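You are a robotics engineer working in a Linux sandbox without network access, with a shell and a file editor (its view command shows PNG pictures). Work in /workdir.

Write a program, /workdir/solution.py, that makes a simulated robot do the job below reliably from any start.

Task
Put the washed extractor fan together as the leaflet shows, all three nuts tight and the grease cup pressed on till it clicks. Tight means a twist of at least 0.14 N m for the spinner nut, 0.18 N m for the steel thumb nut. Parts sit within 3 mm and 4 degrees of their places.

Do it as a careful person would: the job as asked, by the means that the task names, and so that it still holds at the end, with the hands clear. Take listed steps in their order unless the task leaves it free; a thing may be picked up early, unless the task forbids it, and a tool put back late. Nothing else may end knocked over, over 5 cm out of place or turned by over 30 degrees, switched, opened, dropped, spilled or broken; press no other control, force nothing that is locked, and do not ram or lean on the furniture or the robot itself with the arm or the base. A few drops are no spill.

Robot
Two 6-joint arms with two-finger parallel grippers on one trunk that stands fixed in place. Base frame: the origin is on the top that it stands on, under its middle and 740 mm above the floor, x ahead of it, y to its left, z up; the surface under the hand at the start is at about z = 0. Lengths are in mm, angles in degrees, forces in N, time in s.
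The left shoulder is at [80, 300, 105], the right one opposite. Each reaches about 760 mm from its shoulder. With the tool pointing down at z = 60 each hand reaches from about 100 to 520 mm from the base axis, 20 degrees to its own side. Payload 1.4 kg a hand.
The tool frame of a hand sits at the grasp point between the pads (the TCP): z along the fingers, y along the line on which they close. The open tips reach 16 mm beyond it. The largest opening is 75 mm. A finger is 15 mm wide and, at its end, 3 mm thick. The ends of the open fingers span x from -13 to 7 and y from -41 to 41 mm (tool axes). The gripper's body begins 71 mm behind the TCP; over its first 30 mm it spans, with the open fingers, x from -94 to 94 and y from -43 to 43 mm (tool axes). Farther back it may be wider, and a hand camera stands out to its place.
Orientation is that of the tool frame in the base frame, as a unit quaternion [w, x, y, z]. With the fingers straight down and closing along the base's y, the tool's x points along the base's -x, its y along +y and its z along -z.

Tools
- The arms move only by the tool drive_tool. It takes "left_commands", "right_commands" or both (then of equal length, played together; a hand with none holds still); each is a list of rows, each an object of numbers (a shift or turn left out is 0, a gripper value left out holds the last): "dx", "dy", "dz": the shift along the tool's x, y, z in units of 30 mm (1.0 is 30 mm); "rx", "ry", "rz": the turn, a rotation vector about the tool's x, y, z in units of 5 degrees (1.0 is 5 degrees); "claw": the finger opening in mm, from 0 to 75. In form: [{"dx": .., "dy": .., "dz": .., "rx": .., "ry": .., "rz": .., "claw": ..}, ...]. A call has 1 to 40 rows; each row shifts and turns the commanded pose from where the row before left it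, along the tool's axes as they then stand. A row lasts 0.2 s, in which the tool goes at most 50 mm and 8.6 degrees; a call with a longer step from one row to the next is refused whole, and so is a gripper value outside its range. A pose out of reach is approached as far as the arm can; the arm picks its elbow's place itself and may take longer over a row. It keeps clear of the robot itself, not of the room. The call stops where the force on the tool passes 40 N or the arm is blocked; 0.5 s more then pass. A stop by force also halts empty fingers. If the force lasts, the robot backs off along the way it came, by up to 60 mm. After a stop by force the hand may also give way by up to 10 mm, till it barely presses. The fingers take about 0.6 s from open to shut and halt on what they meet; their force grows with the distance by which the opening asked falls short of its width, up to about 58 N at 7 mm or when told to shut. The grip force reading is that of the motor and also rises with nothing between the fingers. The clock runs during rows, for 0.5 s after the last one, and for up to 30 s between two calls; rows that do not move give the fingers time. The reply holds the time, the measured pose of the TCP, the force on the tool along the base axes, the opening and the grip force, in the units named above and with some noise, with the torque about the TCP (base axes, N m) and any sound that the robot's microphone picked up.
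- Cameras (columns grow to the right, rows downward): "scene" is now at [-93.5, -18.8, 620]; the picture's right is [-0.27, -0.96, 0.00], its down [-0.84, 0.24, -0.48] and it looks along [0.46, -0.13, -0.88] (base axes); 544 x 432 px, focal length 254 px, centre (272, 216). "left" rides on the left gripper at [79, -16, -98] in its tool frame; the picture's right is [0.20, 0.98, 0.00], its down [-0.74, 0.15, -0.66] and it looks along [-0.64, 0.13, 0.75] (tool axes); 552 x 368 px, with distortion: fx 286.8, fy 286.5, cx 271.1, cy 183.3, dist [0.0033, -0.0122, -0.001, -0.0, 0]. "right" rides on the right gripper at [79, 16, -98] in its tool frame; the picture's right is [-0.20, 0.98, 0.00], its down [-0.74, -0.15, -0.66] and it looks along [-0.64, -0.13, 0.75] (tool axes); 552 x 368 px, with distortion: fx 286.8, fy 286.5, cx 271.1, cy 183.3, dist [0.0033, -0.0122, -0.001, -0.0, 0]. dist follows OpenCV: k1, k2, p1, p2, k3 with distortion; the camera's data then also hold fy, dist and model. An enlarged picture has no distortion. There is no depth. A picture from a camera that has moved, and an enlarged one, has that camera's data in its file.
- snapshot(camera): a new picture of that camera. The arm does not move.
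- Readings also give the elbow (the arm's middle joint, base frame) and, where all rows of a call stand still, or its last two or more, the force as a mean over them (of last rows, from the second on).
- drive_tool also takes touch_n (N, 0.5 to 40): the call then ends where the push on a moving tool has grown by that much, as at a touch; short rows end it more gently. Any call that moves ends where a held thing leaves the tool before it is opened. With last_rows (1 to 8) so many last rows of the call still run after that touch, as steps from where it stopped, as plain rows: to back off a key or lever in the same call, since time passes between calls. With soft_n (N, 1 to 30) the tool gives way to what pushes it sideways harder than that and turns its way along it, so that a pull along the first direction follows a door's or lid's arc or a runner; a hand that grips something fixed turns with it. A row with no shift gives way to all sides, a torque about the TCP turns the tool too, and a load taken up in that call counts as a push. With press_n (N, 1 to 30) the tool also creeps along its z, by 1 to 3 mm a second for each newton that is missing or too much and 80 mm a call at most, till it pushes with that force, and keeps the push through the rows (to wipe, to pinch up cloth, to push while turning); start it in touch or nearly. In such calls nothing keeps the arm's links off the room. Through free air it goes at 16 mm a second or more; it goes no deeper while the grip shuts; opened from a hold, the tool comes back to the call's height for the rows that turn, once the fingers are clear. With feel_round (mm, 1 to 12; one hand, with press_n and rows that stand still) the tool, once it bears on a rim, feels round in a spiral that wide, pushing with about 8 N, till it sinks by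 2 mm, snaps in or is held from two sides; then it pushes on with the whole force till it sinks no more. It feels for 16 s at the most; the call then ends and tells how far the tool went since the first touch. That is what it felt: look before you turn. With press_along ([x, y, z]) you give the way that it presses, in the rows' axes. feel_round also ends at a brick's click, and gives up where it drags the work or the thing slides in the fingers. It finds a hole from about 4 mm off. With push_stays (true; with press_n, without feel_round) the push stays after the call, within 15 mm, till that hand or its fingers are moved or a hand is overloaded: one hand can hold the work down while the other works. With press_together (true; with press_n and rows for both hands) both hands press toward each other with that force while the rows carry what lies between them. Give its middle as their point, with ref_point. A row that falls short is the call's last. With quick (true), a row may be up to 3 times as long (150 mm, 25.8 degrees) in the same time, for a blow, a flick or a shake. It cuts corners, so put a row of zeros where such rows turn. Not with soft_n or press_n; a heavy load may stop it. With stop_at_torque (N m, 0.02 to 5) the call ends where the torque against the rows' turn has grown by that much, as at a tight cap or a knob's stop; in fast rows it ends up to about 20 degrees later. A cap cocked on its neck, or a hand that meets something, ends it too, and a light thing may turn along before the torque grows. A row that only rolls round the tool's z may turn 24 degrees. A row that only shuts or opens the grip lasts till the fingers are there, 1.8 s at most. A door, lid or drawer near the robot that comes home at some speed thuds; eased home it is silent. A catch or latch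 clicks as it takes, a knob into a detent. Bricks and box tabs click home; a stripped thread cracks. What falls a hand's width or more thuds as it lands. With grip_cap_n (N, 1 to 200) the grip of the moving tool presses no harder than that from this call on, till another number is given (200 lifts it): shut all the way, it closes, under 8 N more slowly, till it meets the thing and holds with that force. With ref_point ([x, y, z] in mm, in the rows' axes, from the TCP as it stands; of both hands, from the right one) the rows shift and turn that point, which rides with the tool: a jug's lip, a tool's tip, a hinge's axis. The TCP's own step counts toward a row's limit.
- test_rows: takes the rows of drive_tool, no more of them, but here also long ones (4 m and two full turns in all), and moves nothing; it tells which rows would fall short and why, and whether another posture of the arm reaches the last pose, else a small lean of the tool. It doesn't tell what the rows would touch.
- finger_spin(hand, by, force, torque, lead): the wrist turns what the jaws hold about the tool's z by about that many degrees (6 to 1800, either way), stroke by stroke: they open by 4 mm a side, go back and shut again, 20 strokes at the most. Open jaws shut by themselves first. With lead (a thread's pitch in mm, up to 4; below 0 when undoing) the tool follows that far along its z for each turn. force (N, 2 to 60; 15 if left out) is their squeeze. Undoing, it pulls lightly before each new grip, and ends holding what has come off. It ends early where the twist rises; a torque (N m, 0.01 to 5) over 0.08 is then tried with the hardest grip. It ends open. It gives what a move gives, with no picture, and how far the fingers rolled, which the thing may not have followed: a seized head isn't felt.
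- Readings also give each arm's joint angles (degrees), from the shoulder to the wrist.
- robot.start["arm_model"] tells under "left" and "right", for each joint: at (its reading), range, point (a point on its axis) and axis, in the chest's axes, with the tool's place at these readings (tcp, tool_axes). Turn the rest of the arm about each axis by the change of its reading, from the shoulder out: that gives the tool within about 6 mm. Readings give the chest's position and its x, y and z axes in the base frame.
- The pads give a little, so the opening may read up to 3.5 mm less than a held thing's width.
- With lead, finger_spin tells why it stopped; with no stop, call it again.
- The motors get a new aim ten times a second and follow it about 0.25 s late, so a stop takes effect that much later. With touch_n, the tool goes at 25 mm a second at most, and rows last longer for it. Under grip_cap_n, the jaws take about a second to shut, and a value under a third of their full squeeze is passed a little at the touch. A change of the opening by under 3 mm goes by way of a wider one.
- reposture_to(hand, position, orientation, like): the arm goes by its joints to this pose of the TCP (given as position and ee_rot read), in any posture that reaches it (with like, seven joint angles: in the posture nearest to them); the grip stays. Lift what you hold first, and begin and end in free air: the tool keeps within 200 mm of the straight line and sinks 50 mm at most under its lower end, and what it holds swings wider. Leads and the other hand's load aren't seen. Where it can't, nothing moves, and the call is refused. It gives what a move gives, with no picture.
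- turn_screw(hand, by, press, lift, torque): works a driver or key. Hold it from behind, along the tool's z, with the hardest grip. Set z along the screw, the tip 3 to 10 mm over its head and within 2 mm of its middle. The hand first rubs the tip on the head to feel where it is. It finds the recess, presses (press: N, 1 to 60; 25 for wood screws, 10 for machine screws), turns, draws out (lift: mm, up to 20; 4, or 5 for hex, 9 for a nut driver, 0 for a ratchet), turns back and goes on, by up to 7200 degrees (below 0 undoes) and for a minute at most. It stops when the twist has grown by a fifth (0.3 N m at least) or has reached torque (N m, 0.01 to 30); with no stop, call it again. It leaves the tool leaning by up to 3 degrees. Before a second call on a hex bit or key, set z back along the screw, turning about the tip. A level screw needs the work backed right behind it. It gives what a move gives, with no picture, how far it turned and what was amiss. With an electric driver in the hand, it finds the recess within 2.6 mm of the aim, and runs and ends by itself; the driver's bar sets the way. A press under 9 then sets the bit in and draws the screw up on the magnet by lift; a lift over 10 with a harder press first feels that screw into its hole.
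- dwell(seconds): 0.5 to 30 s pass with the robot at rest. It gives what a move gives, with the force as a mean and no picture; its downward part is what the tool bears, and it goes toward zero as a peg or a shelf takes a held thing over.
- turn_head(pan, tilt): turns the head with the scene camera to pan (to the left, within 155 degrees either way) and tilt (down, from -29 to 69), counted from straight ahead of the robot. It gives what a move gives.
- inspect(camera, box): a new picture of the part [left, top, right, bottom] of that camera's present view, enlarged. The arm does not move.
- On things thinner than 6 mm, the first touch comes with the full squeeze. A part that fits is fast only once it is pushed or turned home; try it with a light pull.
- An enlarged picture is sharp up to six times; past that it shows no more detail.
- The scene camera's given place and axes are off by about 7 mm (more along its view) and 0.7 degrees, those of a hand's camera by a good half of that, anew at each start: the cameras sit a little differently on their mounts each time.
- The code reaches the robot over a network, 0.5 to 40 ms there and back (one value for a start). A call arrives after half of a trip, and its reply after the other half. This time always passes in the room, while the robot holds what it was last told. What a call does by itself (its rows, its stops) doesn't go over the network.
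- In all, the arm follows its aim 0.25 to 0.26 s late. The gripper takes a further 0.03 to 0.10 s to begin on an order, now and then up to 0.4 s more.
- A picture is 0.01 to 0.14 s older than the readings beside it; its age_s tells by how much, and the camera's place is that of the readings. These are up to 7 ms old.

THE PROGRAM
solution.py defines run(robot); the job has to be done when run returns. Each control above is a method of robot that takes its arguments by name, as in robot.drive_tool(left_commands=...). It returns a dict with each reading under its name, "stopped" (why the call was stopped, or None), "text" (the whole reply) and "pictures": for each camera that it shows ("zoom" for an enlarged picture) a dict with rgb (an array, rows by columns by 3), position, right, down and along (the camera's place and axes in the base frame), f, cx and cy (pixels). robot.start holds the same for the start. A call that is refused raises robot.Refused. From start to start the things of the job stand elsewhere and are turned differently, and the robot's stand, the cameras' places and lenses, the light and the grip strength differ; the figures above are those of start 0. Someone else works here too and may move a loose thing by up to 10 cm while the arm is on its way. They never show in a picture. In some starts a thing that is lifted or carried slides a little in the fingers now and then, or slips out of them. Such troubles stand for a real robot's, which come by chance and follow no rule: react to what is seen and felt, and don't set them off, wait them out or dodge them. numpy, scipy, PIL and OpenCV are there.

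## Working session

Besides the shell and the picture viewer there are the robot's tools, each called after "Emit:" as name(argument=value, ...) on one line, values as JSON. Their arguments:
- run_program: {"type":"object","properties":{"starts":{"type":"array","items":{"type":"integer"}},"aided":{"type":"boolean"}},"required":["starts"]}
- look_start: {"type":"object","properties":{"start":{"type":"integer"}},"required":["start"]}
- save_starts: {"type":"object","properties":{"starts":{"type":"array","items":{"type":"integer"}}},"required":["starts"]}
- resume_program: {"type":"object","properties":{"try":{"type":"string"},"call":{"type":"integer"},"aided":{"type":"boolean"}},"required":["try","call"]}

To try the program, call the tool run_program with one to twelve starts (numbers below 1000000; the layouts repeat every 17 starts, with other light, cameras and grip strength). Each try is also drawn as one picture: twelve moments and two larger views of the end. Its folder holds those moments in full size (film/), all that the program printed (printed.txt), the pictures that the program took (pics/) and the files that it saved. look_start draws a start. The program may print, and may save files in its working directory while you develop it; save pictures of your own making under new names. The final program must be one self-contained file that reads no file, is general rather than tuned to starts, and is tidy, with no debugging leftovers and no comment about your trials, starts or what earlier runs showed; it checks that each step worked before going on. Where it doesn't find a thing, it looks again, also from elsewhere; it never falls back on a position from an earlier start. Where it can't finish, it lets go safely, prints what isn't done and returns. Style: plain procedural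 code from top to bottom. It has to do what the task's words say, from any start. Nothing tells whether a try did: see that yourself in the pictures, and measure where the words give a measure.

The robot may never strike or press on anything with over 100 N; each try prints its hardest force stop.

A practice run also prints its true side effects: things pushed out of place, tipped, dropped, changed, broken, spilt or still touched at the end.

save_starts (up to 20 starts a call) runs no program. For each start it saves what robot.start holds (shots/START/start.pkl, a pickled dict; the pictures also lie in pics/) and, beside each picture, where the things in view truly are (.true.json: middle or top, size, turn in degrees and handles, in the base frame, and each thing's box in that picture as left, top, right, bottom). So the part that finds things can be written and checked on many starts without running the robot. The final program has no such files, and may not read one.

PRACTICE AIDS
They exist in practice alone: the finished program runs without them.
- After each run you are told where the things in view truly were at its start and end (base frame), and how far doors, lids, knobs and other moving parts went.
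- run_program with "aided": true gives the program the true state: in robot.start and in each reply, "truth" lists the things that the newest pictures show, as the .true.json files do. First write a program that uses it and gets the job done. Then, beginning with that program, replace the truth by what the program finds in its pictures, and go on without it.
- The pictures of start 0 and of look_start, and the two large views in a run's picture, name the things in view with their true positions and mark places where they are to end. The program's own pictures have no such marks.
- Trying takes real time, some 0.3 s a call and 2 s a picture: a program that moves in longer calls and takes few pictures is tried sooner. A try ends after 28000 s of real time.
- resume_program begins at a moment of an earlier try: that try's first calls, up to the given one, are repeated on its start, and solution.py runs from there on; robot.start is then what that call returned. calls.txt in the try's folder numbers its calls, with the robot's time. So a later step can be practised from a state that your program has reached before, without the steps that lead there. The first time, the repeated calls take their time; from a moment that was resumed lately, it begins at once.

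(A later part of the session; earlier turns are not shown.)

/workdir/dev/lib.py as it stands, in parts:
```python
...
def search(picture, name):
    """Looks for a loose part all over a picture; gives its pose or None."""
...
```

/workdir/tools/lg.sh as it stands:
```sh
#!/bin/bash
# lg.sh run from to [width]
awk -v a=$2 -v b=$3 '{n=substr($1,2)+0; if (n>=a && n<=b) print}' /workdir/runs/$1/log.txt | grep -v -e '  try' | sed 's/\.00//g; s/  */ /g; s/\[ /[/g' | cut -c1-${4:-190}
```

Emit:
run_program(starts=[68,69,71,73,75,76,77,79,80,82,83,84], aided=true)

```text
start 68: the program ran to its end; ended at 915 s after 857 calls; force stops 0; side effects: none; picture: runs/028_start68/film.png
truly, at the start (base frame, mm): fan motor plate middle [253.0, -139.0, 68.0], turned 16.0 degrees; shaft spacer middle [96.0, -488.0, 5.0], turned 136.0 degrees; fan wheel middle [180.0, 127.0, 24.0], turned 88.0 degrees; fan cowl middle [434.0, 204.0, 53.0], turned -112.0 degrees; wire guard middle [348.0, -438.0, 18.0], turned -90.0 degrees; spinner nut middle [176.0, -495.0, 18.0], turned 157.0 degrees; steel thumb nut middle [10.0, -494.0, 8.0], turned 10.0 degrees; steel thumb nut middle [230.0, -523.0, 16.0], turned 17.0 degrees; grease cup middle [250.0, 250.0, 24.0], turned -53.0 degrees; fan leaflet middle [573.0, -193.0, 133.0], turned -88.0 degrees; blue prep board middle [288.0, -138.0, 4.0], turned -90.0 degrees
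truly, at the end (base frame, mm): fan motor plate middle [253.0, -139.0, 68.0], turned 16.0 degrees; fan wheel middle [257.0, -136.0, 70.0], turned 47.0 degrees; fan cowl middle [252.0, -139.0, 65.0], turned -136.0 degrees; wire guard middle [253.0, -139.0, 120.0], turned 16.0 degrees; steel thumb nut middle [10.0, -494.0, 8.0], turned 10.0 degrees; steel thumb nut middle [299.0, -386.0, 16.0], turned 47.0 degrees; grease cup middle [250.0, 250.0, 24.0], turned -53.0 degrees; blue prep board middle [288.0, -138.0, 4.0], turned -90.0 degrees; fan leaflet middle [578.0, -194.0, 133.0], turned -90.0 degrees
Mishap: injected drop.
Fitted: spacer.
Mishap: injected drop.
Fitted: wheel.
Mishap: injected drop.
Mishap: the spinner is not where it was.
Fitted: spinner.
Mishap: injected drop.
Fitted: cowl.
Mishap: injected drop.
Fitted: guard.
Mishap: injected drop.
Mishap: the fingers missed the thumb 1.
Mishap: the thumb 1 is not where it was.
Mishap: the thumb 1 is not where it was.
Mishap: the thumb 1 lies otherwise than it seemed.
CRASH

start 69: the program ran to its end; ended at 360 s after 296 calls; force stops 0; side effects: none; picture: runs/028_start69/film.png
truly, at the start (base frame, mm): fan motor plate middle [236.0, 86.0, 68.0], turned 125.0 degrees; shaft spacer middle [489.0, -44.0, 13.0], turned 13.0 degrees; fan wheel middle [295.0, 505.0, 24.0], turned 171.0 degrees; fan cowl middle [478.0, 481.0, 53.0], turned 1.0 degrees; wire guard middle [389.0, -281.0, 18.0], turned -2.0 degrees; spinner nut middle [430.0, 7.0, 18.0], turned 13.0 degrees; steel thumb nut middle [120.0, -179.0, 8.0], turned 39.0 degrees; steel thumb nut middle [248.0, -319.0, 16.0], turned -80.0 degrees; grease cup middle [427.0, 274.0, 24.0], turned 91.0 degrees; blue prep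 board middle [338.0, 112.0, 4.0], turned -90.0 degrees; fan leaflet middle [627.0, 129.0, 133.0], turned -92.0 degrees
truly, at the end (base frame, mm): fan motor plate middle [236.0, 86.0, 68.0], turned 125.0 degrees; shaft spacer middle [287.0, 41.0, 29.0], turned 44.0 degrees; fan wheel middle [295.0, 505.0, 24.0], turned 171.0 degrees; fan cowl middle [478.0, 481.0, 53.0], turned 1.0 degrees; wire guard middle [389.0, -281.0, 18.0], turned -2.0 degrees; spinner nut middle [430.0, 7.0, 18.0], turned 13.0 degrees; steel thumb nut middle [120.0, -179.0, 8.0], turned 39.0 degrees; steel thumb nut middle [248.0, -319.0, 16.0], turned -80.0 degrees; grease cup middle [427.0, 274.0, 24.0], turned 91.0 degrees; blue prep board middle [338.0, 112.0, 4.0], turned -90.0 degrees; fan leaflet middle [627.0, 129.0, 133.0], turned -92.0 degrees
Mishap: injected drop.
Mishap: the spacer is not where it was.
Mishap: the spacer is not where it was.
Mishap: the spacer is not where it was.
Mishap: the spacer is not where it was.
CRASH

start 71: the program ran to its end; ended at 570 s after 404 calls; force stops 0; side effects: none; picture: runs/028_start71/film.png
truly, at the start (base frame, mm): fan motor plate middle [225.0, 101.0, 66.0], turned 167.0 degrees; shaft spacer middle [390.0, 174.0, 13.0], turned -90.0 degrees; fan wheel middle [226.0, 335.0, 24.0], turned 81.0 degrees; fan cowl middle [325.0, 524.0, 53.0], turned -167.0 degrees; wire guard middle [445.0, -262.0, 18.0], turned -59.0 degrees; spinner nut middle [200.0, -133.0, 18.0], turned 29.0 degrees; steel thumb nut middle [416.0, 60.0, 16.0], turned 43.0 degrees; steel thumb nut middle [124.0, -160.0, 8.0], turned 88.0 degrees; grease cup middle [496.0, 370.0, 24.0], turned -80.0 degrees; blue prep board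 middle [338.0, 112.0, 4.0], turned -90.0 degrees; fan leaflet middle [623.0, 112.0, 133.0], turned -90.0 degrees
truly, at the end (base frame, mm): fan motor plate middle [225.0, 101.0, 66.0], turned 167.0 degrees; shaft spacer middle [294.0, 115.0, 30.0], turned -72.0 degrees; fan wheel middle [226.0, 335.0, 24.0], turned 81.0 degrees; fan cowl middle [325.0, 524.0, 53.0], turned -167.0 degrees; wire guard middle [445.0, -262.0, 18.0], turned -59.0 degrees; spinner nut middle [200.0, -133.0, 18.0], turned 29.0 degrees; steel thumb nut middle [416.0, 60.0, 16.0], turned 43.0 degrees; steel thumb nut middle [124.0, -160.0, 8.0], turned 88.0 degrees; grease cup middle [496.0, 370.0, 24.0], turned -80.0 degrees; blue prep board middle [338.0, 112.0, 4.0], turned -90.0 degrees; fan leaflet middle [623.0, 112.0, 133.0], turned -90.0 degrees
Mishap: injected drop.
Mishap: the spacer lies otherwise than it seemed.
Mishap: the spacer is not found.
Mishap: the spacer is not where it was.
CRASH

start 73: the program ran to its end; ended at 735 s after 521 calls; force stops 0; side effects: none; picture: runs/028_start73/film.png
truly, at the start (base frame, mm): fan motor plate middle [302.0, 271.0, 68.0], turned 92.0 degrees; shaft spacer middle [168.0, 225.0, 13.0], turned -55.0 degrees; fan wheel middle [174.0, 512.0, 24.0], turned 54.0 degrees; fan cowl middle [458.0, 616.0, 53.0], turned 119.0 degrees; wire guard middle [419.0, -95.0, 18.0], turned 90.0 degrees; spinner nut middle [439.0, 225.0, 18.0], turned 17.0 degrees; steel thumb nut middle [288.0, -157.0, 16.0], turned -94.0 degrees; steel thumb nut middle [173.0, 96.0, 16.0], turned -120.0 degrees; grease cup middle [332.0, 444.0, 24.0], turned -161.0 degrees; blue prep board middle [322.0, 255.0, 4.0], turned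 -87.0 degrees; fan leaflet middle [623.0, 227.0, 133.0], turned -88.0 degrees; orange t-shirt middle [284.0, -642.0, 10.0], its own corners (two of the hem, then the upper outer ends) [[492.0, -809.0, 2.0], [489.0, -501.0, 14.0], [261.0, -527.0, 12.0], [259.0, -774.0, 4.0]], the middle of its top edge [83.0, -627.0, 13.0], 63% lying open
truly, at the end (base frame, mm): fan motor plate middle [302.0, 271.0, 68.0], turned 92.0 degrees; shaft spacer middle [197.0, 229.0, 20.0], turned -68.0 degrees; fan wheel middle [174.0, 512.0, 24.0], turned 54.0 degrees; fan cowl middle [458.0, 616.0, 53.0], turned 119.0 degrees; wire guard middle [419.0, -95.0, 18.0], turned 90.0 degrees; spinner nut middle [439.0, 225.0, 18.0], turned 17.0 degrees; steel thumb nut middle [288.0, -157.0, 16.0], turned -94.0 degrees; steel thumb nut middle [173.0, 96.0, 16.0], turned -120.0 degrees; grease cup middle [332.0, 444.0, 24.0], turned -161.0 degrees; blue prep board middle [322.0, 255.0, 4.0], turned -87.0 degrees
Mishap: injected drop.
Mishap: the spacer is not where it was.
Mishap: the spacer is not found.
Mishap: the spacer is not found.
CRASH

start 75: the program ran to its end; ended at 1749 s after 1370 calls; force stops 0; side effects: none; picture: runs/028_start75/film.png
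truly, at the start (base frame, mm): fan motor plate middle [369.0, 79.0, 68.0], turned -5.0 degrees; shaft spacer middle [172.0, -20.0, 13.0], turned 112.0 degrees; fan wheel middle [217.0, 318.0, 24.0], turned -35.0 degrees; fan cowl middle [440.0, 505.0, 52.0], turned -91.0 degrees; wire guard middle [433.0, -267.0, 18.0], turned -80.0 degrees; spinner nut middle [420.0, -102.0, 18.0], turned -75.0 degrees; steel thumb nut middle [163.0, 83.0, 16.0], turned 19.0 degrees; steel thumb nut middle [279.0, -241.0, 16.0], turned -38.0 degrees; grease cup middle [442.0, 344.0, 24.0], turned -157.0 degrees; blue prep board middle [321.0, 109.0, 4.0], turned -90.0 degrees; fan leaflet middle [627.0, 123.0, 133.0], turned -87.0 degrees
truly, at the end (base frame, mm): fan motor plate middle [369.0, 80.0, 68.0], turned -5.0 degrees; fan wheel middle [370.0, 75.0, 70.0], turned -67.0 degrees; fan cowl middle [370.0, 79.0, 65.0], turned -154.0 degrees; wire guard middle [369.0, 80.0, 120.0], turned -5.0 degrees; spinner nut middle [369.0, 80.0, 97.0], turned -62.0 degrees; steel thumb nut middle [270.0, 87.0, 123.0], turned 58.0 degrees; steel thumb nut middle [468.0, 72.0, 123.0], turned -48.0 degrees; grease cup middle [369.0, 80.0, 131.0], turned -104.0 degrees
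Mishap: injected drop.
Fitted: spacer.
Mishap: injected drop.
Mishap: the wheel is not where it was.
Fitted: wheel.
Mishap: injected drop.
Fitted: spinner.
Mishap: injected drop.
Fitted: cowl.
Mishap: injected drop.
Fitted: guard.
Mishap: injected drop.
Fitted: thumb 1.
Mishap: injected drop.
Mishap: the thumb 2 is not held as it should be.
Fitted: thumb 2.
Mishap: injected drop.
Fitted: cup.
The fan is put together.

start 76: the program ran to its end; ended at 1532 s after 1236 calls; force stops 0; side effects: none; picture: runs/028_start76/film.png
truly, at the start (base frame, mm): fan motor plate middle [246.0, 70.0, 68.0], turned 167.0 degrees; shaft spacer middle [363.0, -86.0, 13.0], turned 17.0 degrees; fan wheel middle [227.0, 358.0, 24.0], turned 143.0 degrees; fan cowl middle [466.0, 465.0, 53.0], turned 23.0 degrees; wire guard middle [349.0, -258.0, 18.0], turned 83.0 degrees; spinner nut middle [437.0, 15.0, 18.0], turned 133.0 degrees; steel thumb nut middle [170.0, -120.0, 16.0], turned -169.0 degrees; steel thumb nut middle [174.0, -188.0, 16.0], turned 110.0 degrees; grease cup middle [386.0, 292.0, 24.0], turned 46.0 degrees; blue prep board middle [325.0, 93.0, 4.0], turned -91.0 degrees; fan leaflet middle [631.0, 42.0, 133.0], turned -89.0 degrees
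truly, at the end (base frame, mm): fan motor plate middle [246.0, 71.0, 68.0], turned 167.0 degrees; fan wheel middle [249.0, 75.0, 70.0], turned 57.0 degrees; fan cowl middle [246.0, 71.0, 65.0], turned -43.0 degrees; wire guard middle [247.0, 72.0, 120.0], turned 167.0 degrees; spinner nut middle [246.0, 71.0, 97.0], turned -156.0 degrees; steel thumb nut middle [343.0, 49.0, 123.0], turned 124.0 degrees; steel thumb nut middle [149.0, 93.0, 123.0], turned -24.0 degrees; grease cup middle [247.0, 72.0, 131.0], turned 76.0 degrees
Mishap: injected drop.
Fitted: spacer.
Mishap: injected drop.
Fitted: wheel.
Mishap: injected drop.
Fitted: spinner.
Mishap: injected drop.
Fitted: cowl.
Mishap: injected drop.
Fitted: guard.
Mishap: injected drop.
Fitted: thumb 1.
Mishap: injected drop.
Fitted: thumb 2.
Mishap: injected drop.
Fitted: cup.
The fan is put together.

start 77: the program ran to its end; ended at 408 s after 418 calls; force stops 0; side effects: none; picture: runs/028_start77/film.png
truly, at the start (base frame, mm): fan motor plate middle [386.0, 228.0, 68.0], turned -174.0 degrees; shaft spacer middle [129.0, 71.0, 5.0], turned 117.0 degrees; fan wheel middle [171.0, 452.0, 23.0], turned 171.0 degrees; fan cowl middle [502.0, 593.0, 51.0], turned -127.0 degrees; wire guard middle [418.0, -131.0, 18.0], turned -16.0 degrees; spinner nut middle [144.0, 186.0, 10.0], turned -15.0 degrees; steel thumb nut middle [223.0, -46.0, 16.0], turned -32.0 degrees; steel thumb nut middle [217.0, -121.0, 16.0], turned -46.0 degrees; grease cup middle [467.0, 425.0, 24.0], turned 13.0 degrees; blue prep board middle [338.0, 212.0, 4.0], turned -90.0 degrees; fan leaflet middle [630.0, 236.0, 133.0], turned -89.0 degrees; orange t-shirt middle [284.0, -642.0, 10.0], its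 own corners (two of the hem, then the upper outer ends) [[492.0, -809.0, 2.0], [489.0, -501.0, 14.0], [261.0, -527.0, 12.0], [259.0, -774.0, 4.0]], the middle of its top edge [83.0, -627.0, 13.0], 63% lying open
truly, at the end (base frame, mm): fan motor plate middle [386.0, 228.0, 68.0], turned -174.0 degrees; fan wheel middle [386.0, 233.0, 70.0], turned 110.0 degrees; fan cowl middle [502.0, 593.0, 51.0], turned -127.0 degrees; wire guard middle [418.0, -131.0, 18.0], turned -16.0 degrees; spinner nut middle [340.0, 200.0, 30.0], turned 37.0 degrees; steel thumb nut middle [223.0, -46.0, 16.0], turned -32.0 degrees; steel thumb nut middle [217.0, -121.0, 16.0], turned -46.0 degrees; grease cup middle [467.0, 425.0, 24.0], turned 13.0 degrees
Mishap: injected drop.
Fitted: spacer.
Mishap: injected drop.
Fitted: wheel.
Mishap: injected drop.
Mishap: no hand can take the spinner.
Mishap: no hand can take the spinner.
Mishap: no hand can take the spinner.
Mishap: no hand can take the spinner.
CRASH

start 79: the program ran to its end; ended at 1559 s after 1293 calls; force stops 0; side effects: none; picture: runs/028_start79/film.png
truly, at the start (base frame, mm): fan motor plate middle [338.0, 62.0, 68.0], turned -90.0 degrees; shaft spacer middle [202.0, -190.0, 13.0], turned -54.0 degrees; fan wheel middle [228.0, 349.0, 24.0], turned -88.0 degrees; fan cowl middle [462.0, 497.0, 50.0], turned 28.0 degrees; wire guard middle [424.0, -337.0, 18.0], turned 168.0 degrees; spinner nut middle [171.0, -15.0, 16.0], turned -54.0 degrees; steel thumb nut middle [193.0, -135.0, 16.0], turned -15.0 degrees; steel thumb nut middle [235.0, -353.0, 16.0], turned -170.0 degrees; grease cup middle [440.0, 296.0, 24.0], turned 135.0 degrees; blue prep board middle [338.0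, 62.0, 4.0], turned -90.0 degrees; fan leaflet middle [621.0, 101.0, 133.0], turned -91.0 degrees
truly, at the end (base frame, mm): fan motor plate middle [338.0, 62.0, 68.0], turned -90.0 degrees; fan wheel middle [334.0, 62.0, 70.0], turned -164.0 degrees; fan cowl middle [339.0, 62.0, 65.0], turned -24.0 degrees; wire guard middle [338.0, 61.0, 120.0], turned -90.0 degrees; spinner nut middle [338.0, 62.0, 97.0], turned 102.0 degrees; steel thumb nut middle [338.0, 161.0, 123.0], turned 13.0 degrees; steel thumb nut middle [338.0, -37.0, 123.0], turned -123.0 degrees; grease cup middle [338.0, 61.0, 131.0], turned 170.0 degrees
Mishap: injected drop.
Fitted: spacer.
Mishap: injected drop.
Fitted: wheel.
Mishap: injected drop.
Fitted: spinner.
Mishap: injected drop.
Fitted: cowl.
Mishap: injected drop.
Fitted: guard.
Mishap: injected drop.
Fitted: thumb 1.
Mishap: injected drop.
Fitted: thumb 2.
Mishap: injected drop.
Fitted: cup.
The fan is put together.

start 80: the program ran to its end; ended at 1783 s after 1154 calls; force stops 0; side effects: hf guard is still touched; picture: runs/028_start80/film.png
truly, at the start (base frame, mm): fan motor plate middle [274.0, 200.0, 68.0], turned 20.0 degrees; shaft spacer middle [188.0, -96.0, 13.0], turned 2.0 degrees; fan wheel middle [174.0, 483.0, 24.0], turned -135.0 degrees; fan cowl middle [415.0, 525.0, 53.0], turned 97.0 degrees; wire guard middle [410.0, -196.0, 18.0], turned -7.0 degrees; spinner nut middle [179.0, -163.0, 18.0], turned -114.0 degrees; steel thumb nut middle [261.0, -224.0, 16.0], turned 102.0 degrees; steel thumb nut middle [288.0, -59.0, 16.0], turned -47.0 degrees; grease cup middle [408.0, 375.0, 24.0], turned 3.0 degrees; blue prep board middle [325.0, 201.0, 4.0], turned -89.0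 degrees; fan leaflet middle [619.0, 168.0, 133.0], turned -91.0 degrees; orange t-shirt middle [284.0, -642.0, 10.0], its own corners (two of the hem, then the upper outer ends) [[492.0, -809.0, 2.0], [489.0, -501.0, 14.0], [261.0, -527.0, 12.0], [259.0, -774.0, 4.0]], the middle of its top edge [83.0, -627.0, 13.0], 63% lying open
truly, at the end (base frame, mm): fan motor plate middle [274.0, 200.0, 68.0], turned 20.0 degrees; fan wheel middle [269.0, 202.0, 70.0], turned 164.0 degrees; fan cowl middle [275.0, 200.0, 65.0], turned 45.0 degrees; wire guard middle [187.0, -195.0, 44.0], turned 10.0 degrees; spinner nut middle [274.0, 200.0, 97.0], turned -104.0 degrees; steel thumb nut middle [288.0, -59.0, 16.0], turned -47.0 degrees; grease cup middle [407.0, 375.0, 24.0], turned 3.0 degrees; blue prep board middle [325.0, 201.0, 4.0], turned -89.0 degrees; fan leaflet middle [619.0, 168.0, 133.0], turned -91.0 degrees
Mishap: injected drop.
Mishap: stopped in row 17 (left hand): the held thing left the tool; the commanded pose is now the measured one.
Mishap: the spacer is not where it was.
Fitted: spacer.
Mishap: injected drop.
Fitted: wheel.
Mishap: injected drop.
Fitted: spinner.
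Mishap: injected drop.
Mishap: the cowl is not found.
Fitted: cowl.
Mishap: the fingers missed the guard.
Mishap: the guard is not found.
Mishap: the guard is not found.
CRASH

start 82: the program ran to its end; ended at 723 s after 500 calls; force stops 0; side effects: none; picture: runs/028_start82/film.png
truly, at the start (base frame, mm): fan motor plate middle [300.0, -198.0, 68.0], turned 159.0 degrees; shaft spacer middle [120.0, -532.0, 5.0], turned -36.0 degrees; fan wheel middle [188.0, 68.0, 24.0], turned 63.0 degrees; fan cowl middle [488.0, 188.0, 52.0], turned -110.0 degrees; wire guard middle [400.0, -593.0, 18.0], turned -97.0 degrees; spinner nut middle [261.0, -518.0, 18.0], turned 4.0 degrees; steel thumb nut middle [494.0, -426.0, 16.0], turned 57.0 degrees; steel thumb nut middle [142.0, -451.0, 8.0], turned 17.0 degrees; grease cup middle [481.0, 38.0, 24.0], turned 92.0 degrees; blue prep board middle [338.0, -188.0, 4.0], turned -90.0 degrees
truly, at the end (base frame, mm): fan motor plate middle [300.0, -198.0, 68.0], turned 159.0 degrees; shaft spacer middle [300.0, -198.0, 49.0], turned 63.0 degrees; fan wheel middle [320.0, -115.0, 41.0], turned 15.0 degrees; fan cowl middle [488.0, 188.0, 52.0], turned -110.0 degrees; wire guard middle [400.0, -593.0, 18.0], turned -97.0 degrees; spinner nut middle [261.0, -518.0, 18.0], turned 4.0 degrees; steel thumb nut middle [494.0, -426.0, 16.0], turned 57.0 degrees; steel thumb nut middle [142.0, -451.0, 8.0], turned 17.0 degrees; grease cup middle [481.0, 38.0, 24.0], turned 92.0 degrees; blue prep board middle [338.0, -188.0, 4.0], turned -90.0 degrees
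Mishap: injected drop.
Fitted: spacer.
Mishap: injected drop.
Mishap: the wheel is not found.
Mishap: the wheel is not found.
CRASH

start 83: the program ran to its end; ended at 606 s after 433 calls; force stops 0; side effects: none; picture: runs/028_start83/film.png
truly, at the start (base frame, mm): fan motor plate middle [338.0, 112.0, 68.0], turned -90.0 degrees; shaft spacer middle [143.0, 98.0, 5.0], turned -7.0 degrees; fan wheel middle [280.0, 327.0, 24.0], turned -90.0 degrees; fan cowl middle [499.0, 488.0, 52.0], turned -94.0 degrees; wire guard middle [382.0, -271.0, 18.0], turned -72.0 degrees; spinner nut middle [414.0, -61.0, 18.0], turned 13.0 degrees; steel thumb nut middle [169.0, -229.0, 11.0], turned 155.0 degrees; steel thumb nut middle [161.0, 42.0, 11.0], turned 90.0 degrees; grease cup middle [451.0, 320.0, 24.0], turned 174.0 degrees; blue prep board middle [338.0, 112.0, 4.0], turned -90.0 degrees; fan leaflet middle [614.0, 102.0, 133.0], turned -90.0 degrees
truly, at the end (base frame, mm): fan motor plate middle [338.0, 112.0, 68.0], turned -90.0 degrees; shaft spacer middle [246.0, 81.0, 25.0], turned 25.0 degrees; fan wheel middle [280.0, 327.0, 24.0], turned -90.0 degrees; fan cowl middle [499.0, 488.0, 52.0], turned -94.0 degrees; wire guard middle [382.0, -271.0, 18.0], turned -72.0 degrees; spinner nut middle [414.0, -61.0, 18.0], turned 13.0 degrees; steel thumb nut middle [169.0, -229.0, 11.0], turned 155.0 degrees; steel thumb nut middle [161.0, 42.0, 11.0], turned 90.0 degrees; grease cup middle [451.0, 320.0, 24.0], turned 174.0 degrees; blue prep board middle [338.0, 112.0, 4.0], turned -90.0 degrees
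Mishap: injected drop.
Mishap: the spacer is not found.
Mishap: the spacer is not found.
CRASH

start 84: the program ran to its end; ended at 1002 s after 764 calls; force stops 0; side effects: none; picture: runs/028_start84/film.png
truly, at the start (base frame, mm): fan motor plate middle [359.0, 126.0, 68.0], turned -73.0 degrees; shaft spacer middle [182.0, 258.0, 13.0], turned -76.0 degrees; fan wheel middle [205.0, 440.0, 24.0], turned 143.0 degrees; fan cowl middle [450.0, 499.0, 53.0], turned 28.0 degrees; wire guard middle [396.0, -157.0, 18.0], turned -90.0 degrees; spinner nut middle [227.0, -158.0, 18.0], turned -166.0 degrees; steel thumb nut middle [177.0, 84.0, 16.0], turned -135.0 degrees; steel thumb nut middle [269.0, -267.0, 16.0], turned -118.0 degrees; grease cup middle [386.0, 309.0, 24.0], turned -88.0 degrees; blue prep board middle [335.0, 143.0, 4.0], turned -90.0 degrees; fan leaflet middle [622.0, 98.0, 133.0], turned -89.0 degrees
truly, at the end (base frame, mm): fan motor plate middle [359.0, 126.0, 68.0], turned -73.0 degrees; fan wheel middle [360.0, 131.0, 70.0], turned 90.0 degrees; fan cowl middle [462.0, 254.0, 67.0], turned -7.0 degrees; wire guard middle [396.0, -157.0, 18.0], turned -90.0 degrees; spinner nut middle [359.0, 126.0, 97.0], turned -93.0 degrees; steel thumb nut middle [177.0, 84.0, 16.0], turned -135.0 degrees; steel thumb nut middle [269.0, -267.0, 16.0], turned -118.0 degrees; grease cup middle [386.0, 309.0, 24.0], turned -88.0 degrees; blue prep board middle [335.0, 143.0, 4.0], turned -90.0 degrees
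Mishap: injected drop.
Fitted: spacer.
Mishap: injected drop.
Fitted: wheel.
Mishap: injected drop.
Fitted: spinner.
Mishap: injected drop.
Mishap: the cowl is not found.
Mishap: the cowl is not found.
CRASH
```

```bash
cd /workdir; python3 - <<'E'
import cv2,glob,numpy as np,sys
sys.path.insert(0,'tools')
rows=[]
for s,k in ((68,-4),(69,-1),(71,1),(73,1)):
    f=sorted(glob.glob('runs/028_start%d/dbg/*trouble.jpg'%s))[k]; print(f); im=cv2.imread(f); rows.append(np.pad(im,((0,0),(0,1096-im.shape[1]),(0,0))))
cv2.imwrite('/tmp/v.png',cv2.resize(np.hstack([np.vstack(rows[:2]),np.vstack(rows[2:])]),None,fx=0.85,fy=0.85,interpolation=cv2.INTER_AREA))
E
tools/lg.sh 028_start68 690 860 230 | grep -v -e settle -e SAVE | tail -32; tools/lg.sh 028_start69 160 260 230 | grep -v -e settle -e SAVE | tail -14
```

```text
runs/028_start68/dbg/0788_trouble.jpg
runs/028_start69/dbg/0296_trouble.jpg
runs/028_start71/dbg/0244_trouble.jpg
runs/028_start73/dbg/0255_trouble.jpg
[744 813s] hold thumb 1 [0.76 0.18 -1.42 -0.36 0.57 0.05] 0.87 (28.62 28.62 24.19 20.30) 24.50 (((10 -494 8) 10 0) ((229 -521 36) 17 1))
[744 813s] INJECT thumb 1 8 21
[746 817s] TROUBLE RuntimeError('injected drop') fit:1771 > put_on:1610 > offer:1601 > hover:877 > travel:870 > follow:673 > drive:658
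[765 826s] found thumb 1 P[308.93 -131.31 121.78] z[0.753, -0.026, 0.658] h0.1 (((10 -494 8) 10 0) ((299 -386 16) 47 0))
[766 826s] locate thumb 1 (0.90 1 0.38 P[302.41 -126.82 120.66] z[0.767, -0.013, 0.641] h0.0) (((10 -494 8) 10 0) ((299 -386 16) 47 0))
[766 826s] plan thumb 1 None 0 None
[766 826s] move thumb 1 right P[5.48 0. 21.98] z[-0.707, 0.0, -0.707] h-152.8 P[358.47 -280. 10.33] z[0.191, 0.0, 0.982] h-20.3
[770 839s] sight thumb 1 (0.77 1 0.40 P[306.07 -134.61 120.94] z[0.83, 0.041, 0.556] h-0.4) (((10 -494 8) 10 0) ((299 -386 16) 47 0))
[772 841s] sight thumb 1 (0.81 1 0.33 P[306.14 -135.76 121.02] z[0.858, 0.062, 0.509] h-0.7) (((10 -494 8) 10 0) ((299 -386 16) 47 0))
[785 852s] grasp thumb 1 [0.85 0.18 0.4 ] (-1.20 0.20 0.50) [20.81 21.58 79.38 87.8 17.31 -5.3 ]
[786 853s] TROUBLE RuntimeError('the fingers missed the thumb 1') fit:1768 > fetch:1756 > move_nearer:1532 > pick:1448
[804 862s] gone thumb 1 (0.65 0.88 0.21 P[302.42 -130.66 120.07] z[0.853, 0.064, 0.518] h-0.7)
[804 862s] found thumb 1 P[300.06 -147.04 120.9 ] z[0.746, -0.107, 0.657] h0.2 (((10 -494 8) 10 0) ((299 -386 16) 47 0))
[805 862s] locate thumb 1 (0.93 1 0.41 P[300.2 -145.85 120.45] z[0.709, -0.264, 0.654] h9.1) (((10 -494 8) 10 0) ((299 -386 16) 47 0))
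[805 862s] plan thumb 1 None 0 None
[805 862s] move thumb 1 right P[4.67 0. 22.17] z[-0.643, 0.0, -0.766] h-180.0 P[359.16 -280. 9.36] z[0.105, 0.0, 0.995] h-0.0
[809 873s] sight thumb 1 (0.41 0.90 0 P[311.18 -155.74 121.57] z[0.625, -0.25, 0.739] h5.9) (((10 -494 8) 10 0) ((299 -386 16) 47 0))
[809 873s] TROUBLE RuntimeError('the thumb 1 is not where it was') fit:1768 > fetch:1756 > move_nearer:1532 > pick:1437 > sight:1399
[827 882s] found thumb 1 P[300.04 -147.02 120.91] z[0.746, -0.108, 0.658] h0.2 (((10 -494 8) 10 0) ((299 -386 16) 47 0))
[828 882s] locate thumb 1 (0.93 1 0.41 P[300.18 -145.83 120.46] z[0.71, -0.264, 0.653] h9.1) (((10 -494 8) 10 0) ((299 -386 16) 47 0))
[828 882s] plan thumb 1 None 0 None
[828 882s] move thumb 1 right P[4.67 0. 22.17] z[-0.643, -0.0, -0.766] h180.0 P[359.16 -280. 9.36] z[0.105, -0.0, 0.995] h0.0
[832 894s] sight thumb 1 (0.51 1 0.12 P[302.58 -134.91 122.2 ] z[0.695, 0.06, 0.717] h0.1) (((10 -494 8) 10 0) ((299 -386 16) 47 0))
[832 894s] TROUBLE RuntimeError('the thumb 1 is not where it was') fit:1768 > fetch:1756 > move_nearer:1532 > pick:1437 > sight:1399
[850 903s] found thumb 1 P[300.05 -147.04 120.91] z[0.746, -0.107, 0.657] h0.2 (((10 -494 8) 10 0) ((299 -386 16) 47 0))
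[851 903s] locate thumb 1 (0.93 1 0.40 P[300.18 -145.81 120.47] z[0.71, -0.265, 0.653] h9.1) (((10 -494 8) 10 0) ((299 -386 16) 47 0))
[851 903s] plan thumb 1 None 0 None
[851 903s] move thumb 1 right P[7.66 -0. 17.43] z[-0.766, -0.0, -0.643] h150.5 P[357.79 -280. 11.37] z[0.276, -0.0, 0.961] h20.7
[855 914s] sight thumb 1 (0.77 1 0.34 P[306.19 -130.99 119. ] z[0.803, 0.019, 0.595] h-0.1) (((10 -494 8) 10 0) ((299 -386 16) 47 0))
[855 914s] TROUBLE RuntimeError('the thumb 1 lies otherwise than it seemed') fit:1768 > fetch:1756 > move_nearer:1532 > pick:1439
[857 914s] CRASH Traceback (most recent call last):
[857 914s] END real 1492
[195 232s] found spacer None (((287 41 29) 44 25))
[198 238s] found spacer None (((287 41 29) 44 25))
[203 253s] found spacer P[283.48 41.42 32.47] z[0.47, 0.883, -0.018] h-28.6 (((287 41 29) 44 25))
[204 253s] locate spacer (0.57 1 0.10 P[288.97 48.09 20.71] z[-0.035, 0.034, 0.999] h0.0) (((287 41 29) 44 25))
[204 253s] plan spacer None 0 None
[204 253s] move spacer left P[3.83 0. 14.21] z[-0.766, 0.0, -0.643] h-103.2 P[338.81 220.69 11.11] z[0.239, -0.138, 0.961] h-100.7
[209 277s] sight spacer (0.52 0.95 -0.02 P[286.64 47.88 25.47] z[0.014, -05, 1.0] h-0.0) (((287 41 29) 44 25))
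[209 277s] TROUBLE RuntimeError('the spacer is not where it was') fit:1768 > fetch:1756 > move_nearer:1532 > pick:1437 > sight:1399
[227 288s] found spacer None (((287 41 29) 44 25))
[243 298s] found spacer P[289.3 47.82 21.03] z[-0.023, 0.021, 1.0] h0.0 (((287 41 29) 44 25))
[244 298s] locate spacer (0.62 1 0.26 P[288.93 47.64 21.64] z[-0.057, 0.056, 0.997] h0.1) (((287 41 29) 44 25))
[244 298s] plan spacer left 2.20 P[290.34 55.34 39.51] z[-0.053, -0.435, -0.899] h79.3
[248 308s] sight spacer (0.44 1 -0.12 P[285.45 42.03 19.59] z[-0.056, 0.048, 0.997] h0.1) (((287 41 29) 44 25))
[248 308s] TROUBLE RuntimeError('the spacer is not where it was') fit:1768 > fetch:1760 > pick:1437 > sight:1399
```

View /tmp/v.png

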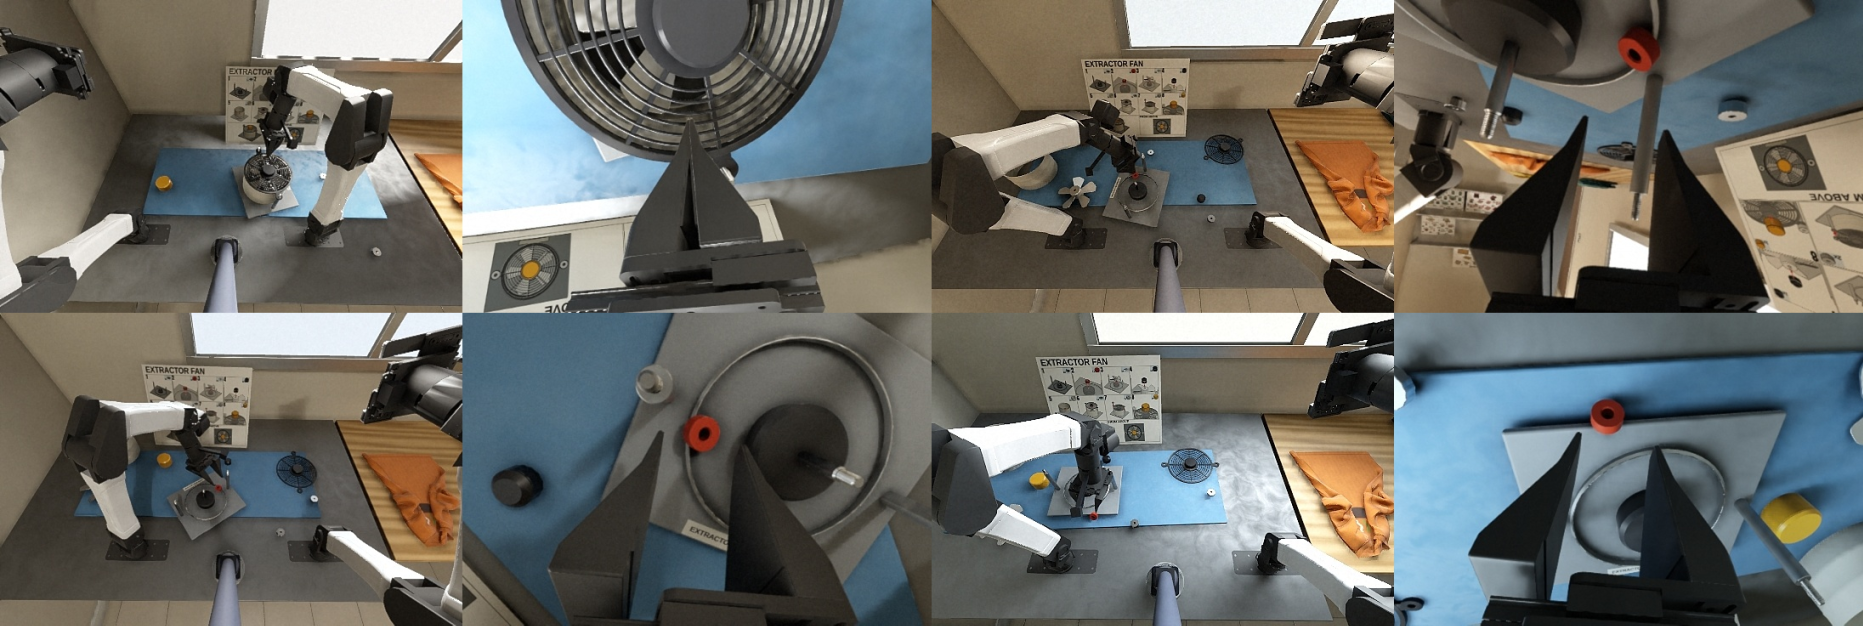

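```bash
cd /workdir; python3 - <<'E'
import cv2,glob,numpy as np,sys
rows=[]
def last(s,k): return cv2.imread(sorted(glob.glob('runs/028_start%d/dbg/*trouble.jpg'%s))[k])
ims=[]
for s,k in ((77,-1),(82,-1),(83,-1),(84,-1),(80,-4),(80,-1)):
    im=last(s,k)[100:310,130:420]; ims.append(cv2.resize(im,None,fx=2,fy=2,interpolation=cv2.INTER_CUBIC))
top=np.vstack([np.hstack(ims[:3]),np.hstack(ims[3:])])
b=last(80,-3); c=cv2.imread(sorted(glob.glob('runs/028_start80/dbg/*sightguard.jpg'))[-1])
b=np.hstack([b,c[:368]]); b=np.pad(b,((0,0),(0,top.shape[1]-b.shape[1]),(0,0)))
cv2.imwrite('/tmp/v.png',np.vstack([top,b]))
E
tools/lg.sh 028_start80 540 900 200 | grep -v -e settle -e SAVE -e '  at ' -e ' at P' -e measure| grep -v 'found .* None' | tail -24; tools/lg.sh 028_start80 540 900 200 | grep 'found cowl' | sed -n '1p;$p'
```

```text
[543 638s] sight cowl (0.95 0.53 0.20 P[412.36 525.39 11.85] z[05, -0.026, 1.0] h0.0) (((415 525 53) 97 0))
[545 639s] sight cowl (0.89 0.47 0.14 P[412.71 524.8 10.69] z[04, -0.028, 1.0] h0.0) (((415 525 53) 97 0))
[547 642s] grasp cowl [-0.16 0.42 -0.23] (0.50 0.80 1.80) [43.08 25.79 79.02 58.52 1.39 -1.1 ]
[550 644s] hold cowl [-0.02 0.48 0.37 0.86 0.18 -0.56] 0.94 (80.63 80.63 66.98 69.77) 3 (((415 526 74) 98 1))
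[550 644s] INJECT cowl 5 20
[552 648s] TROUBLE RuntimeError('injected drop') fit:1771 > put_on:1610 > offer:1601 > hover:877 > travel:870 > follow:673 > drive:658
[571 657s] gone cup (0.46 1 0.27 P[400.24 372.25 9.55] z[-05, -0.024, 1.0] h-0.0)
[686 858s] TROUBLE RuntimeError('the cowl is not found') fit:1768 > fetch:1745 > locate:1297
[813 1046s] found cowl P[421.38 434.15 25.21] z[0.08, 0.173, 0.982] h-0.4 (((430 445 68) 87 12))
[814 1046s] locate cowl (0.82 0.21 0.10 P[420.42 433.03 25.38] z[0.079, 0.178, 0.981] h-0.4) (((430 445 68) 87 12))
[814 1046s] plan cowl left 3.05 P[383.82 515.15 100.5 ] z[0.146, -0.042, -0.988] h-148.8
[817 1051s] sight cowl (0.84 0.58 0.17 P[422.78 434.98 27.28] z[0.073, 0.168, 0.983] h-0.3) (((430 445 68) 87 12))
[819 1052s] sight cowl (0.87 0.52 0.15 P[422.9 434.65 26.26] z[0.074, 0.167, 0.983] h-0.4) (((430 445 68) 87 12))
[822 1056s] grasp cowl [0.84 0.26 0.26] (0.10 0.20 -0.10) [36.03 31. 70.44 71.84 -5.59 -2.6 ]
[825 1059s] hold cowl [0.13 0.39 -0.33 1.34 0.11 -0.03] 0.92 (73.87 61.94 73.87 61.91) 3.40 (((429 444 91) 86 12))
[827 1064s] hold cowl [0.09 0.02 0.25 0.23 0.15 0. ] 0.98 (90.99 90.99 80.08 71.87) 3.40 (((272 201 174) 46 0))
[866 1089s] locate guard (0.96 1 1.17 P[394.18 -198.3 4.37] z[0.016, -08, 1.0] h172.2) (((410 -196 18) -7 0))
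[866 1089s] plan guard None 0 None
[866 1089s] move guard right P[-0.5 0. 23. ] z[-0.0, 0.0, -1.0] h20.0 P[380. 20. 8.] z[-0.0, 0.0, 1.0] h-43.7
[870 1100s] sight guard (0.85 0.76 0.59 P[396.98 -200.45 4.98] z[0.017, 02, 1.0] h172.1) (((410 -196 18) -7 0))
[872 1105s] sight guard (0.84 0.74 0.45 P[397.11 -200.75 4.59] z[0.015, 02, 1.0] h172.2) (((410 -196 18) -7 0))
[885 1117s] grasp guard [7.66 0.91 5.57] (-2.40 0.10 0.10) [16.46 38.01 77.7 70.89 -1.52 1.6 ]
[886 1118s] TROUBLE RuntimeError('the fingers missed the guard') fit:1768 > fetch:1756 > move_nearer:1532 > pick:1448
[571 657s] found cowl None (((430 445 68) 87 12))
[813 1046s] found cowl P[421.38 434.15 25.21] z[0.08, 0.173, 0.982] h-0.4 (((430 445 68) 87 12))
```

View /tmp/v.png

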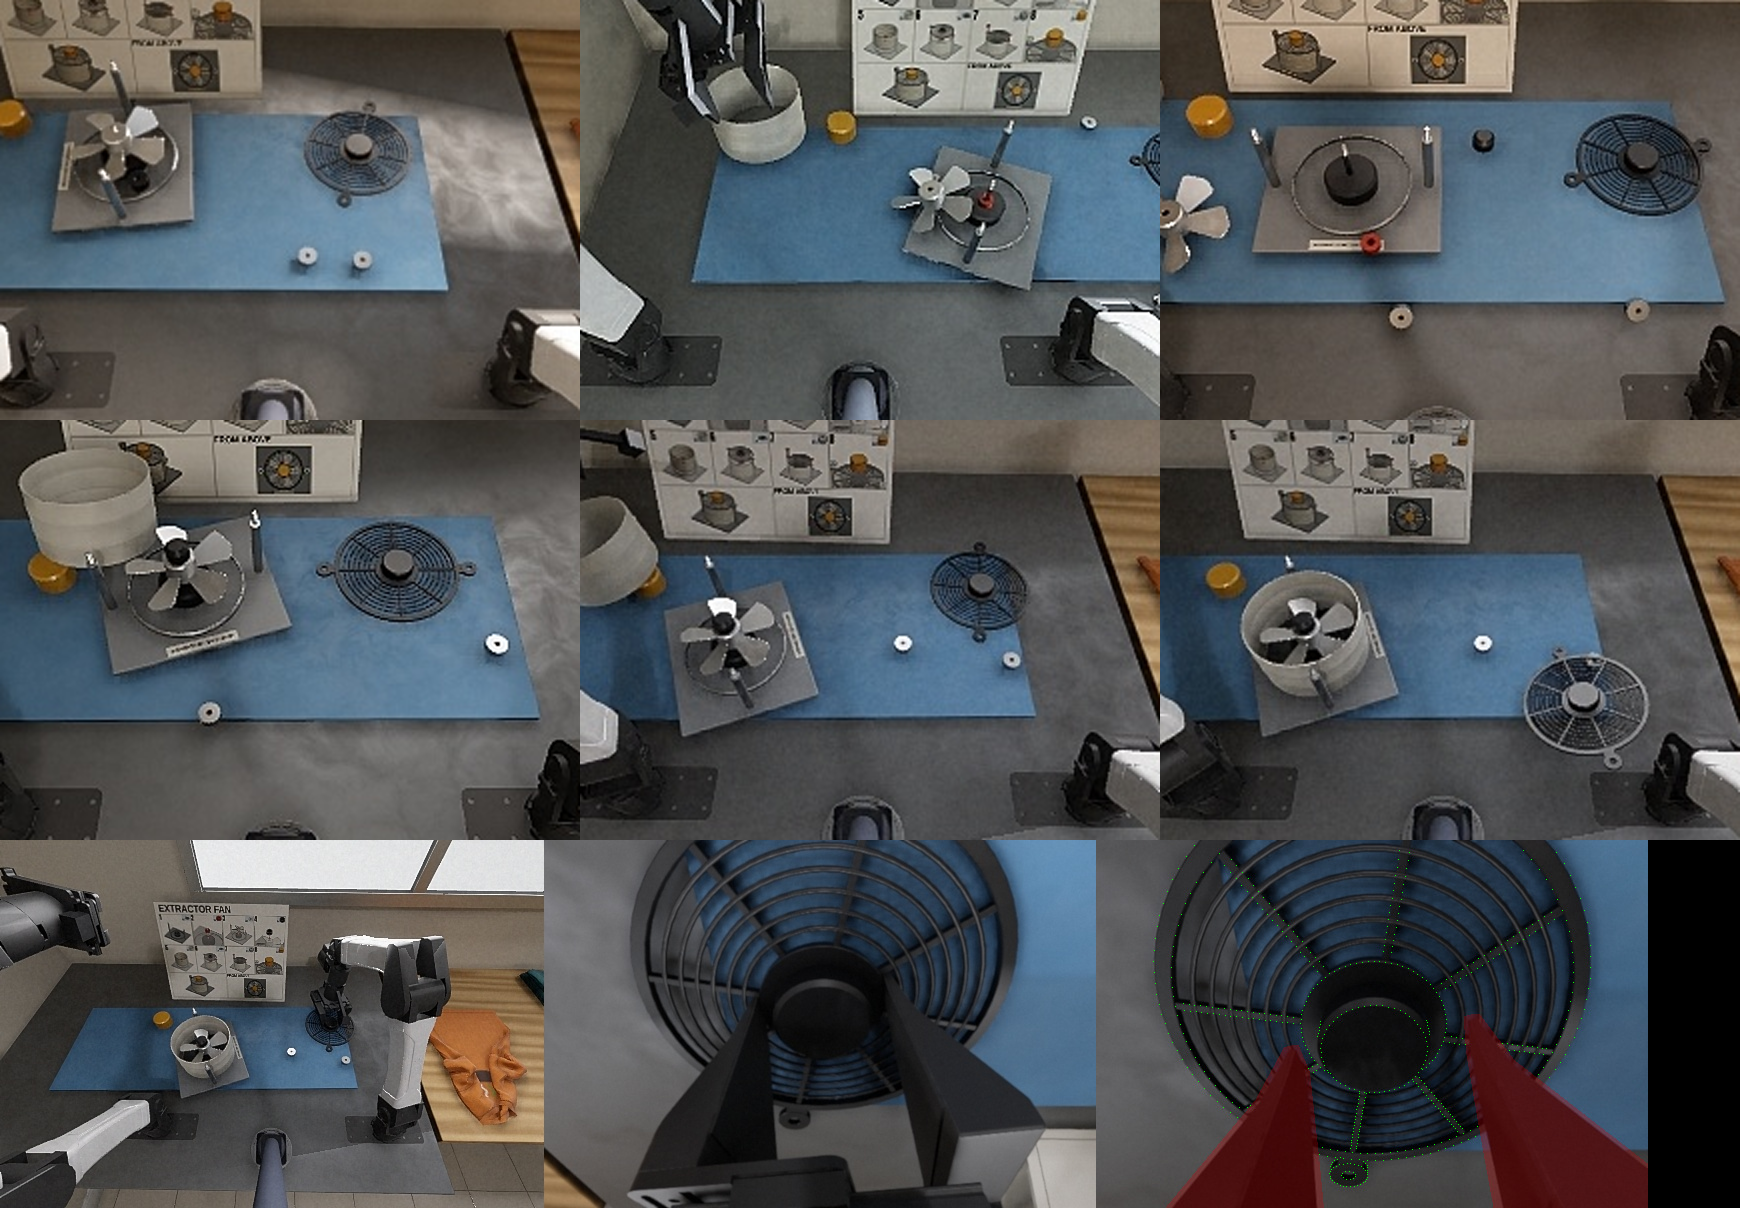

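```bash
cd /workdir; tools/lg.sh 028_start80 870 892 260; grep -E '^(87[0-9]|88[0-9]|89[0-2]) ' runs/028_start80/calls.txt | cut -c1-260; grep -e ' arm ' -e ' mount ' runs/028_start80/log.txt | cut -c1-260; echo; grep -h ' grasp ' runs/027*/log.txt runs/028*/log.txt | python3 -c "
import sys,re,numpy as np,collections
D=collections.defaultdict(list)
for l in sys.stdin:
    m=re.search(r'grasp (\w+).*?\[(.*?)\]',l); D[m.group(1)].append([float(x) for x in m.group(2).split()])
for k,v in D.items(): v=np.array(v); print(k,len(v),v.mean(0).round(1),v.std(0).round(1),v.min(0),v.max(0))
"
```

```text
[870 1100s] sight guard (0.85 0.76 0.59 P[396.98 -200.45 4.98] z[0.017, 02, 1.0] h172.1) (((410 -196 18) -7 0))
[872 1105s] sight guard (0.84 0.74 0.45 P[397.11 -200.75 4.59] z[0.015, 02, 1.0] h172.2) (((410 -196 18) -7 0))
[885 1117s] settle 11 [7.3 -0.37 5.56]
[885 1117s] grasp guard [7.66 0.91 5.57] (-2.40 0.10 0.10) [16.46 38.01 77.7 70.89 -1.52 1.6 ]
[886 1118s] TROUBLE RuntimeError('the fingers missed the guard') fit:1768 > fetch:1756 > move_nearer:1532 > pick:1448
[888 1118s] SAVE trouble real 1544 cpu 213 rss 319
870 1100.5 s inspect
871 1105.2 s drive_tool
872 1105.2 s inspect
873 1108.2 s drive_tool
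874 1108.9 s drive_tool
875 1109.7 s drive_tool
876 1110.5 s drive_tool
877 1111.2 s drive_tool
878 1112.0 s drive_tool
879 1112.7 s drive_tool
880 1113.5 s drive_tool
881 1114.2 s drive_tool
882 1115.0 s drive_tool
883 1115.8 s drive_tool
884 1116.6 s drive_tool
885 1117.3 s drive_tool
886 1118.5 s drive_tool
887 1118.5 s snapshot
888 1118.5 s snapshot
889 1119.3 s drive_tool
890 1125.1 s drive_tool
891 1127.0 s drive_tool
892 1132.4 s drive_tool
[70 94s] mount left [ 1.66  1.68  6.01 -0.27  0.05 -0.  ] ((1.00 0.87 111.02) (0.98 1.00 94.71) (0.97 0.87 108.05) (0.98 0.99 115.41) (0.96 0.87 103.01) (0.94 1.00 91.73))
[70 94s] arm left [-0.19  0.42  0.2   1.03 -1.96 -1.88  0.02  4.22 -0.94  0.85 -0.19 -0.   -0.11  0.23 -3.5  -0.01  0.02 -0.  ] [1.36 0.5  0.42 0.95 0.59 0.75 0.49 0.27 0.82 0.99]
[121 145s] mount right [ 2.7  -0.27 -2.26 -0.22 -0.19  0.09] ((0.99 0.82 98.25) (0.95 0.99 87.95) (0.96 0.82 88.95) (0.90 0.96 93.14) (0.94 0.82 84.97) (0.82 0.99 45.73))
[121 145s] arm right [ -1.61   0.44  -0.48  -4.5    1.99  -4.35 -35.3   -3.1   -0.12  -0.31   0.49  -0.    -0.01   0.26  -4.72   0.03  -0.11   0.03] [0.89 0.92 0.87 1.25 0.6  0.38 0.45 0.93 1.94 0.59]

spacer 35 [ 0.   0.1 -0.4] [0.6 0.4 0.6] [-0.85 -0.49 -1.84] [2.67 0.94 0.58]
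wheel 28 [-0.1 -0.1 -0.3] [0.3 0.3 0.8] [-0.63 -0.7  -1.53] [0.68 0.69 1.79]
spinner 27 [ 0.   0.1 -0.1] [0.5 0.4 0.7] [-0.8  -0.75 -1.35] [0.83 0.78 1.66]
cowl 25 [-0.   0.  -0.2] [0.5 0.3 0.9] [-1.01 -0.58 -1.75] [0.99 0.62 2.03]
guard 23 [0.4 0.1 0.4] [1.7 0.5 1.3] [-0.9  -1.37 -1.46] [7.66 0.91 5.57]
thumb 41 [-0.2  0.  -0.2] [1.  0.4 1.1] [-5.63 -1.36 -5.51] [0.85 0.72 1.43]
cup 24 [-0.1 -0.1 -0.2] [0.8 0.2 1.1] [-3.22 -0.55 -4.44] [1.43 0.29 1.44]
```

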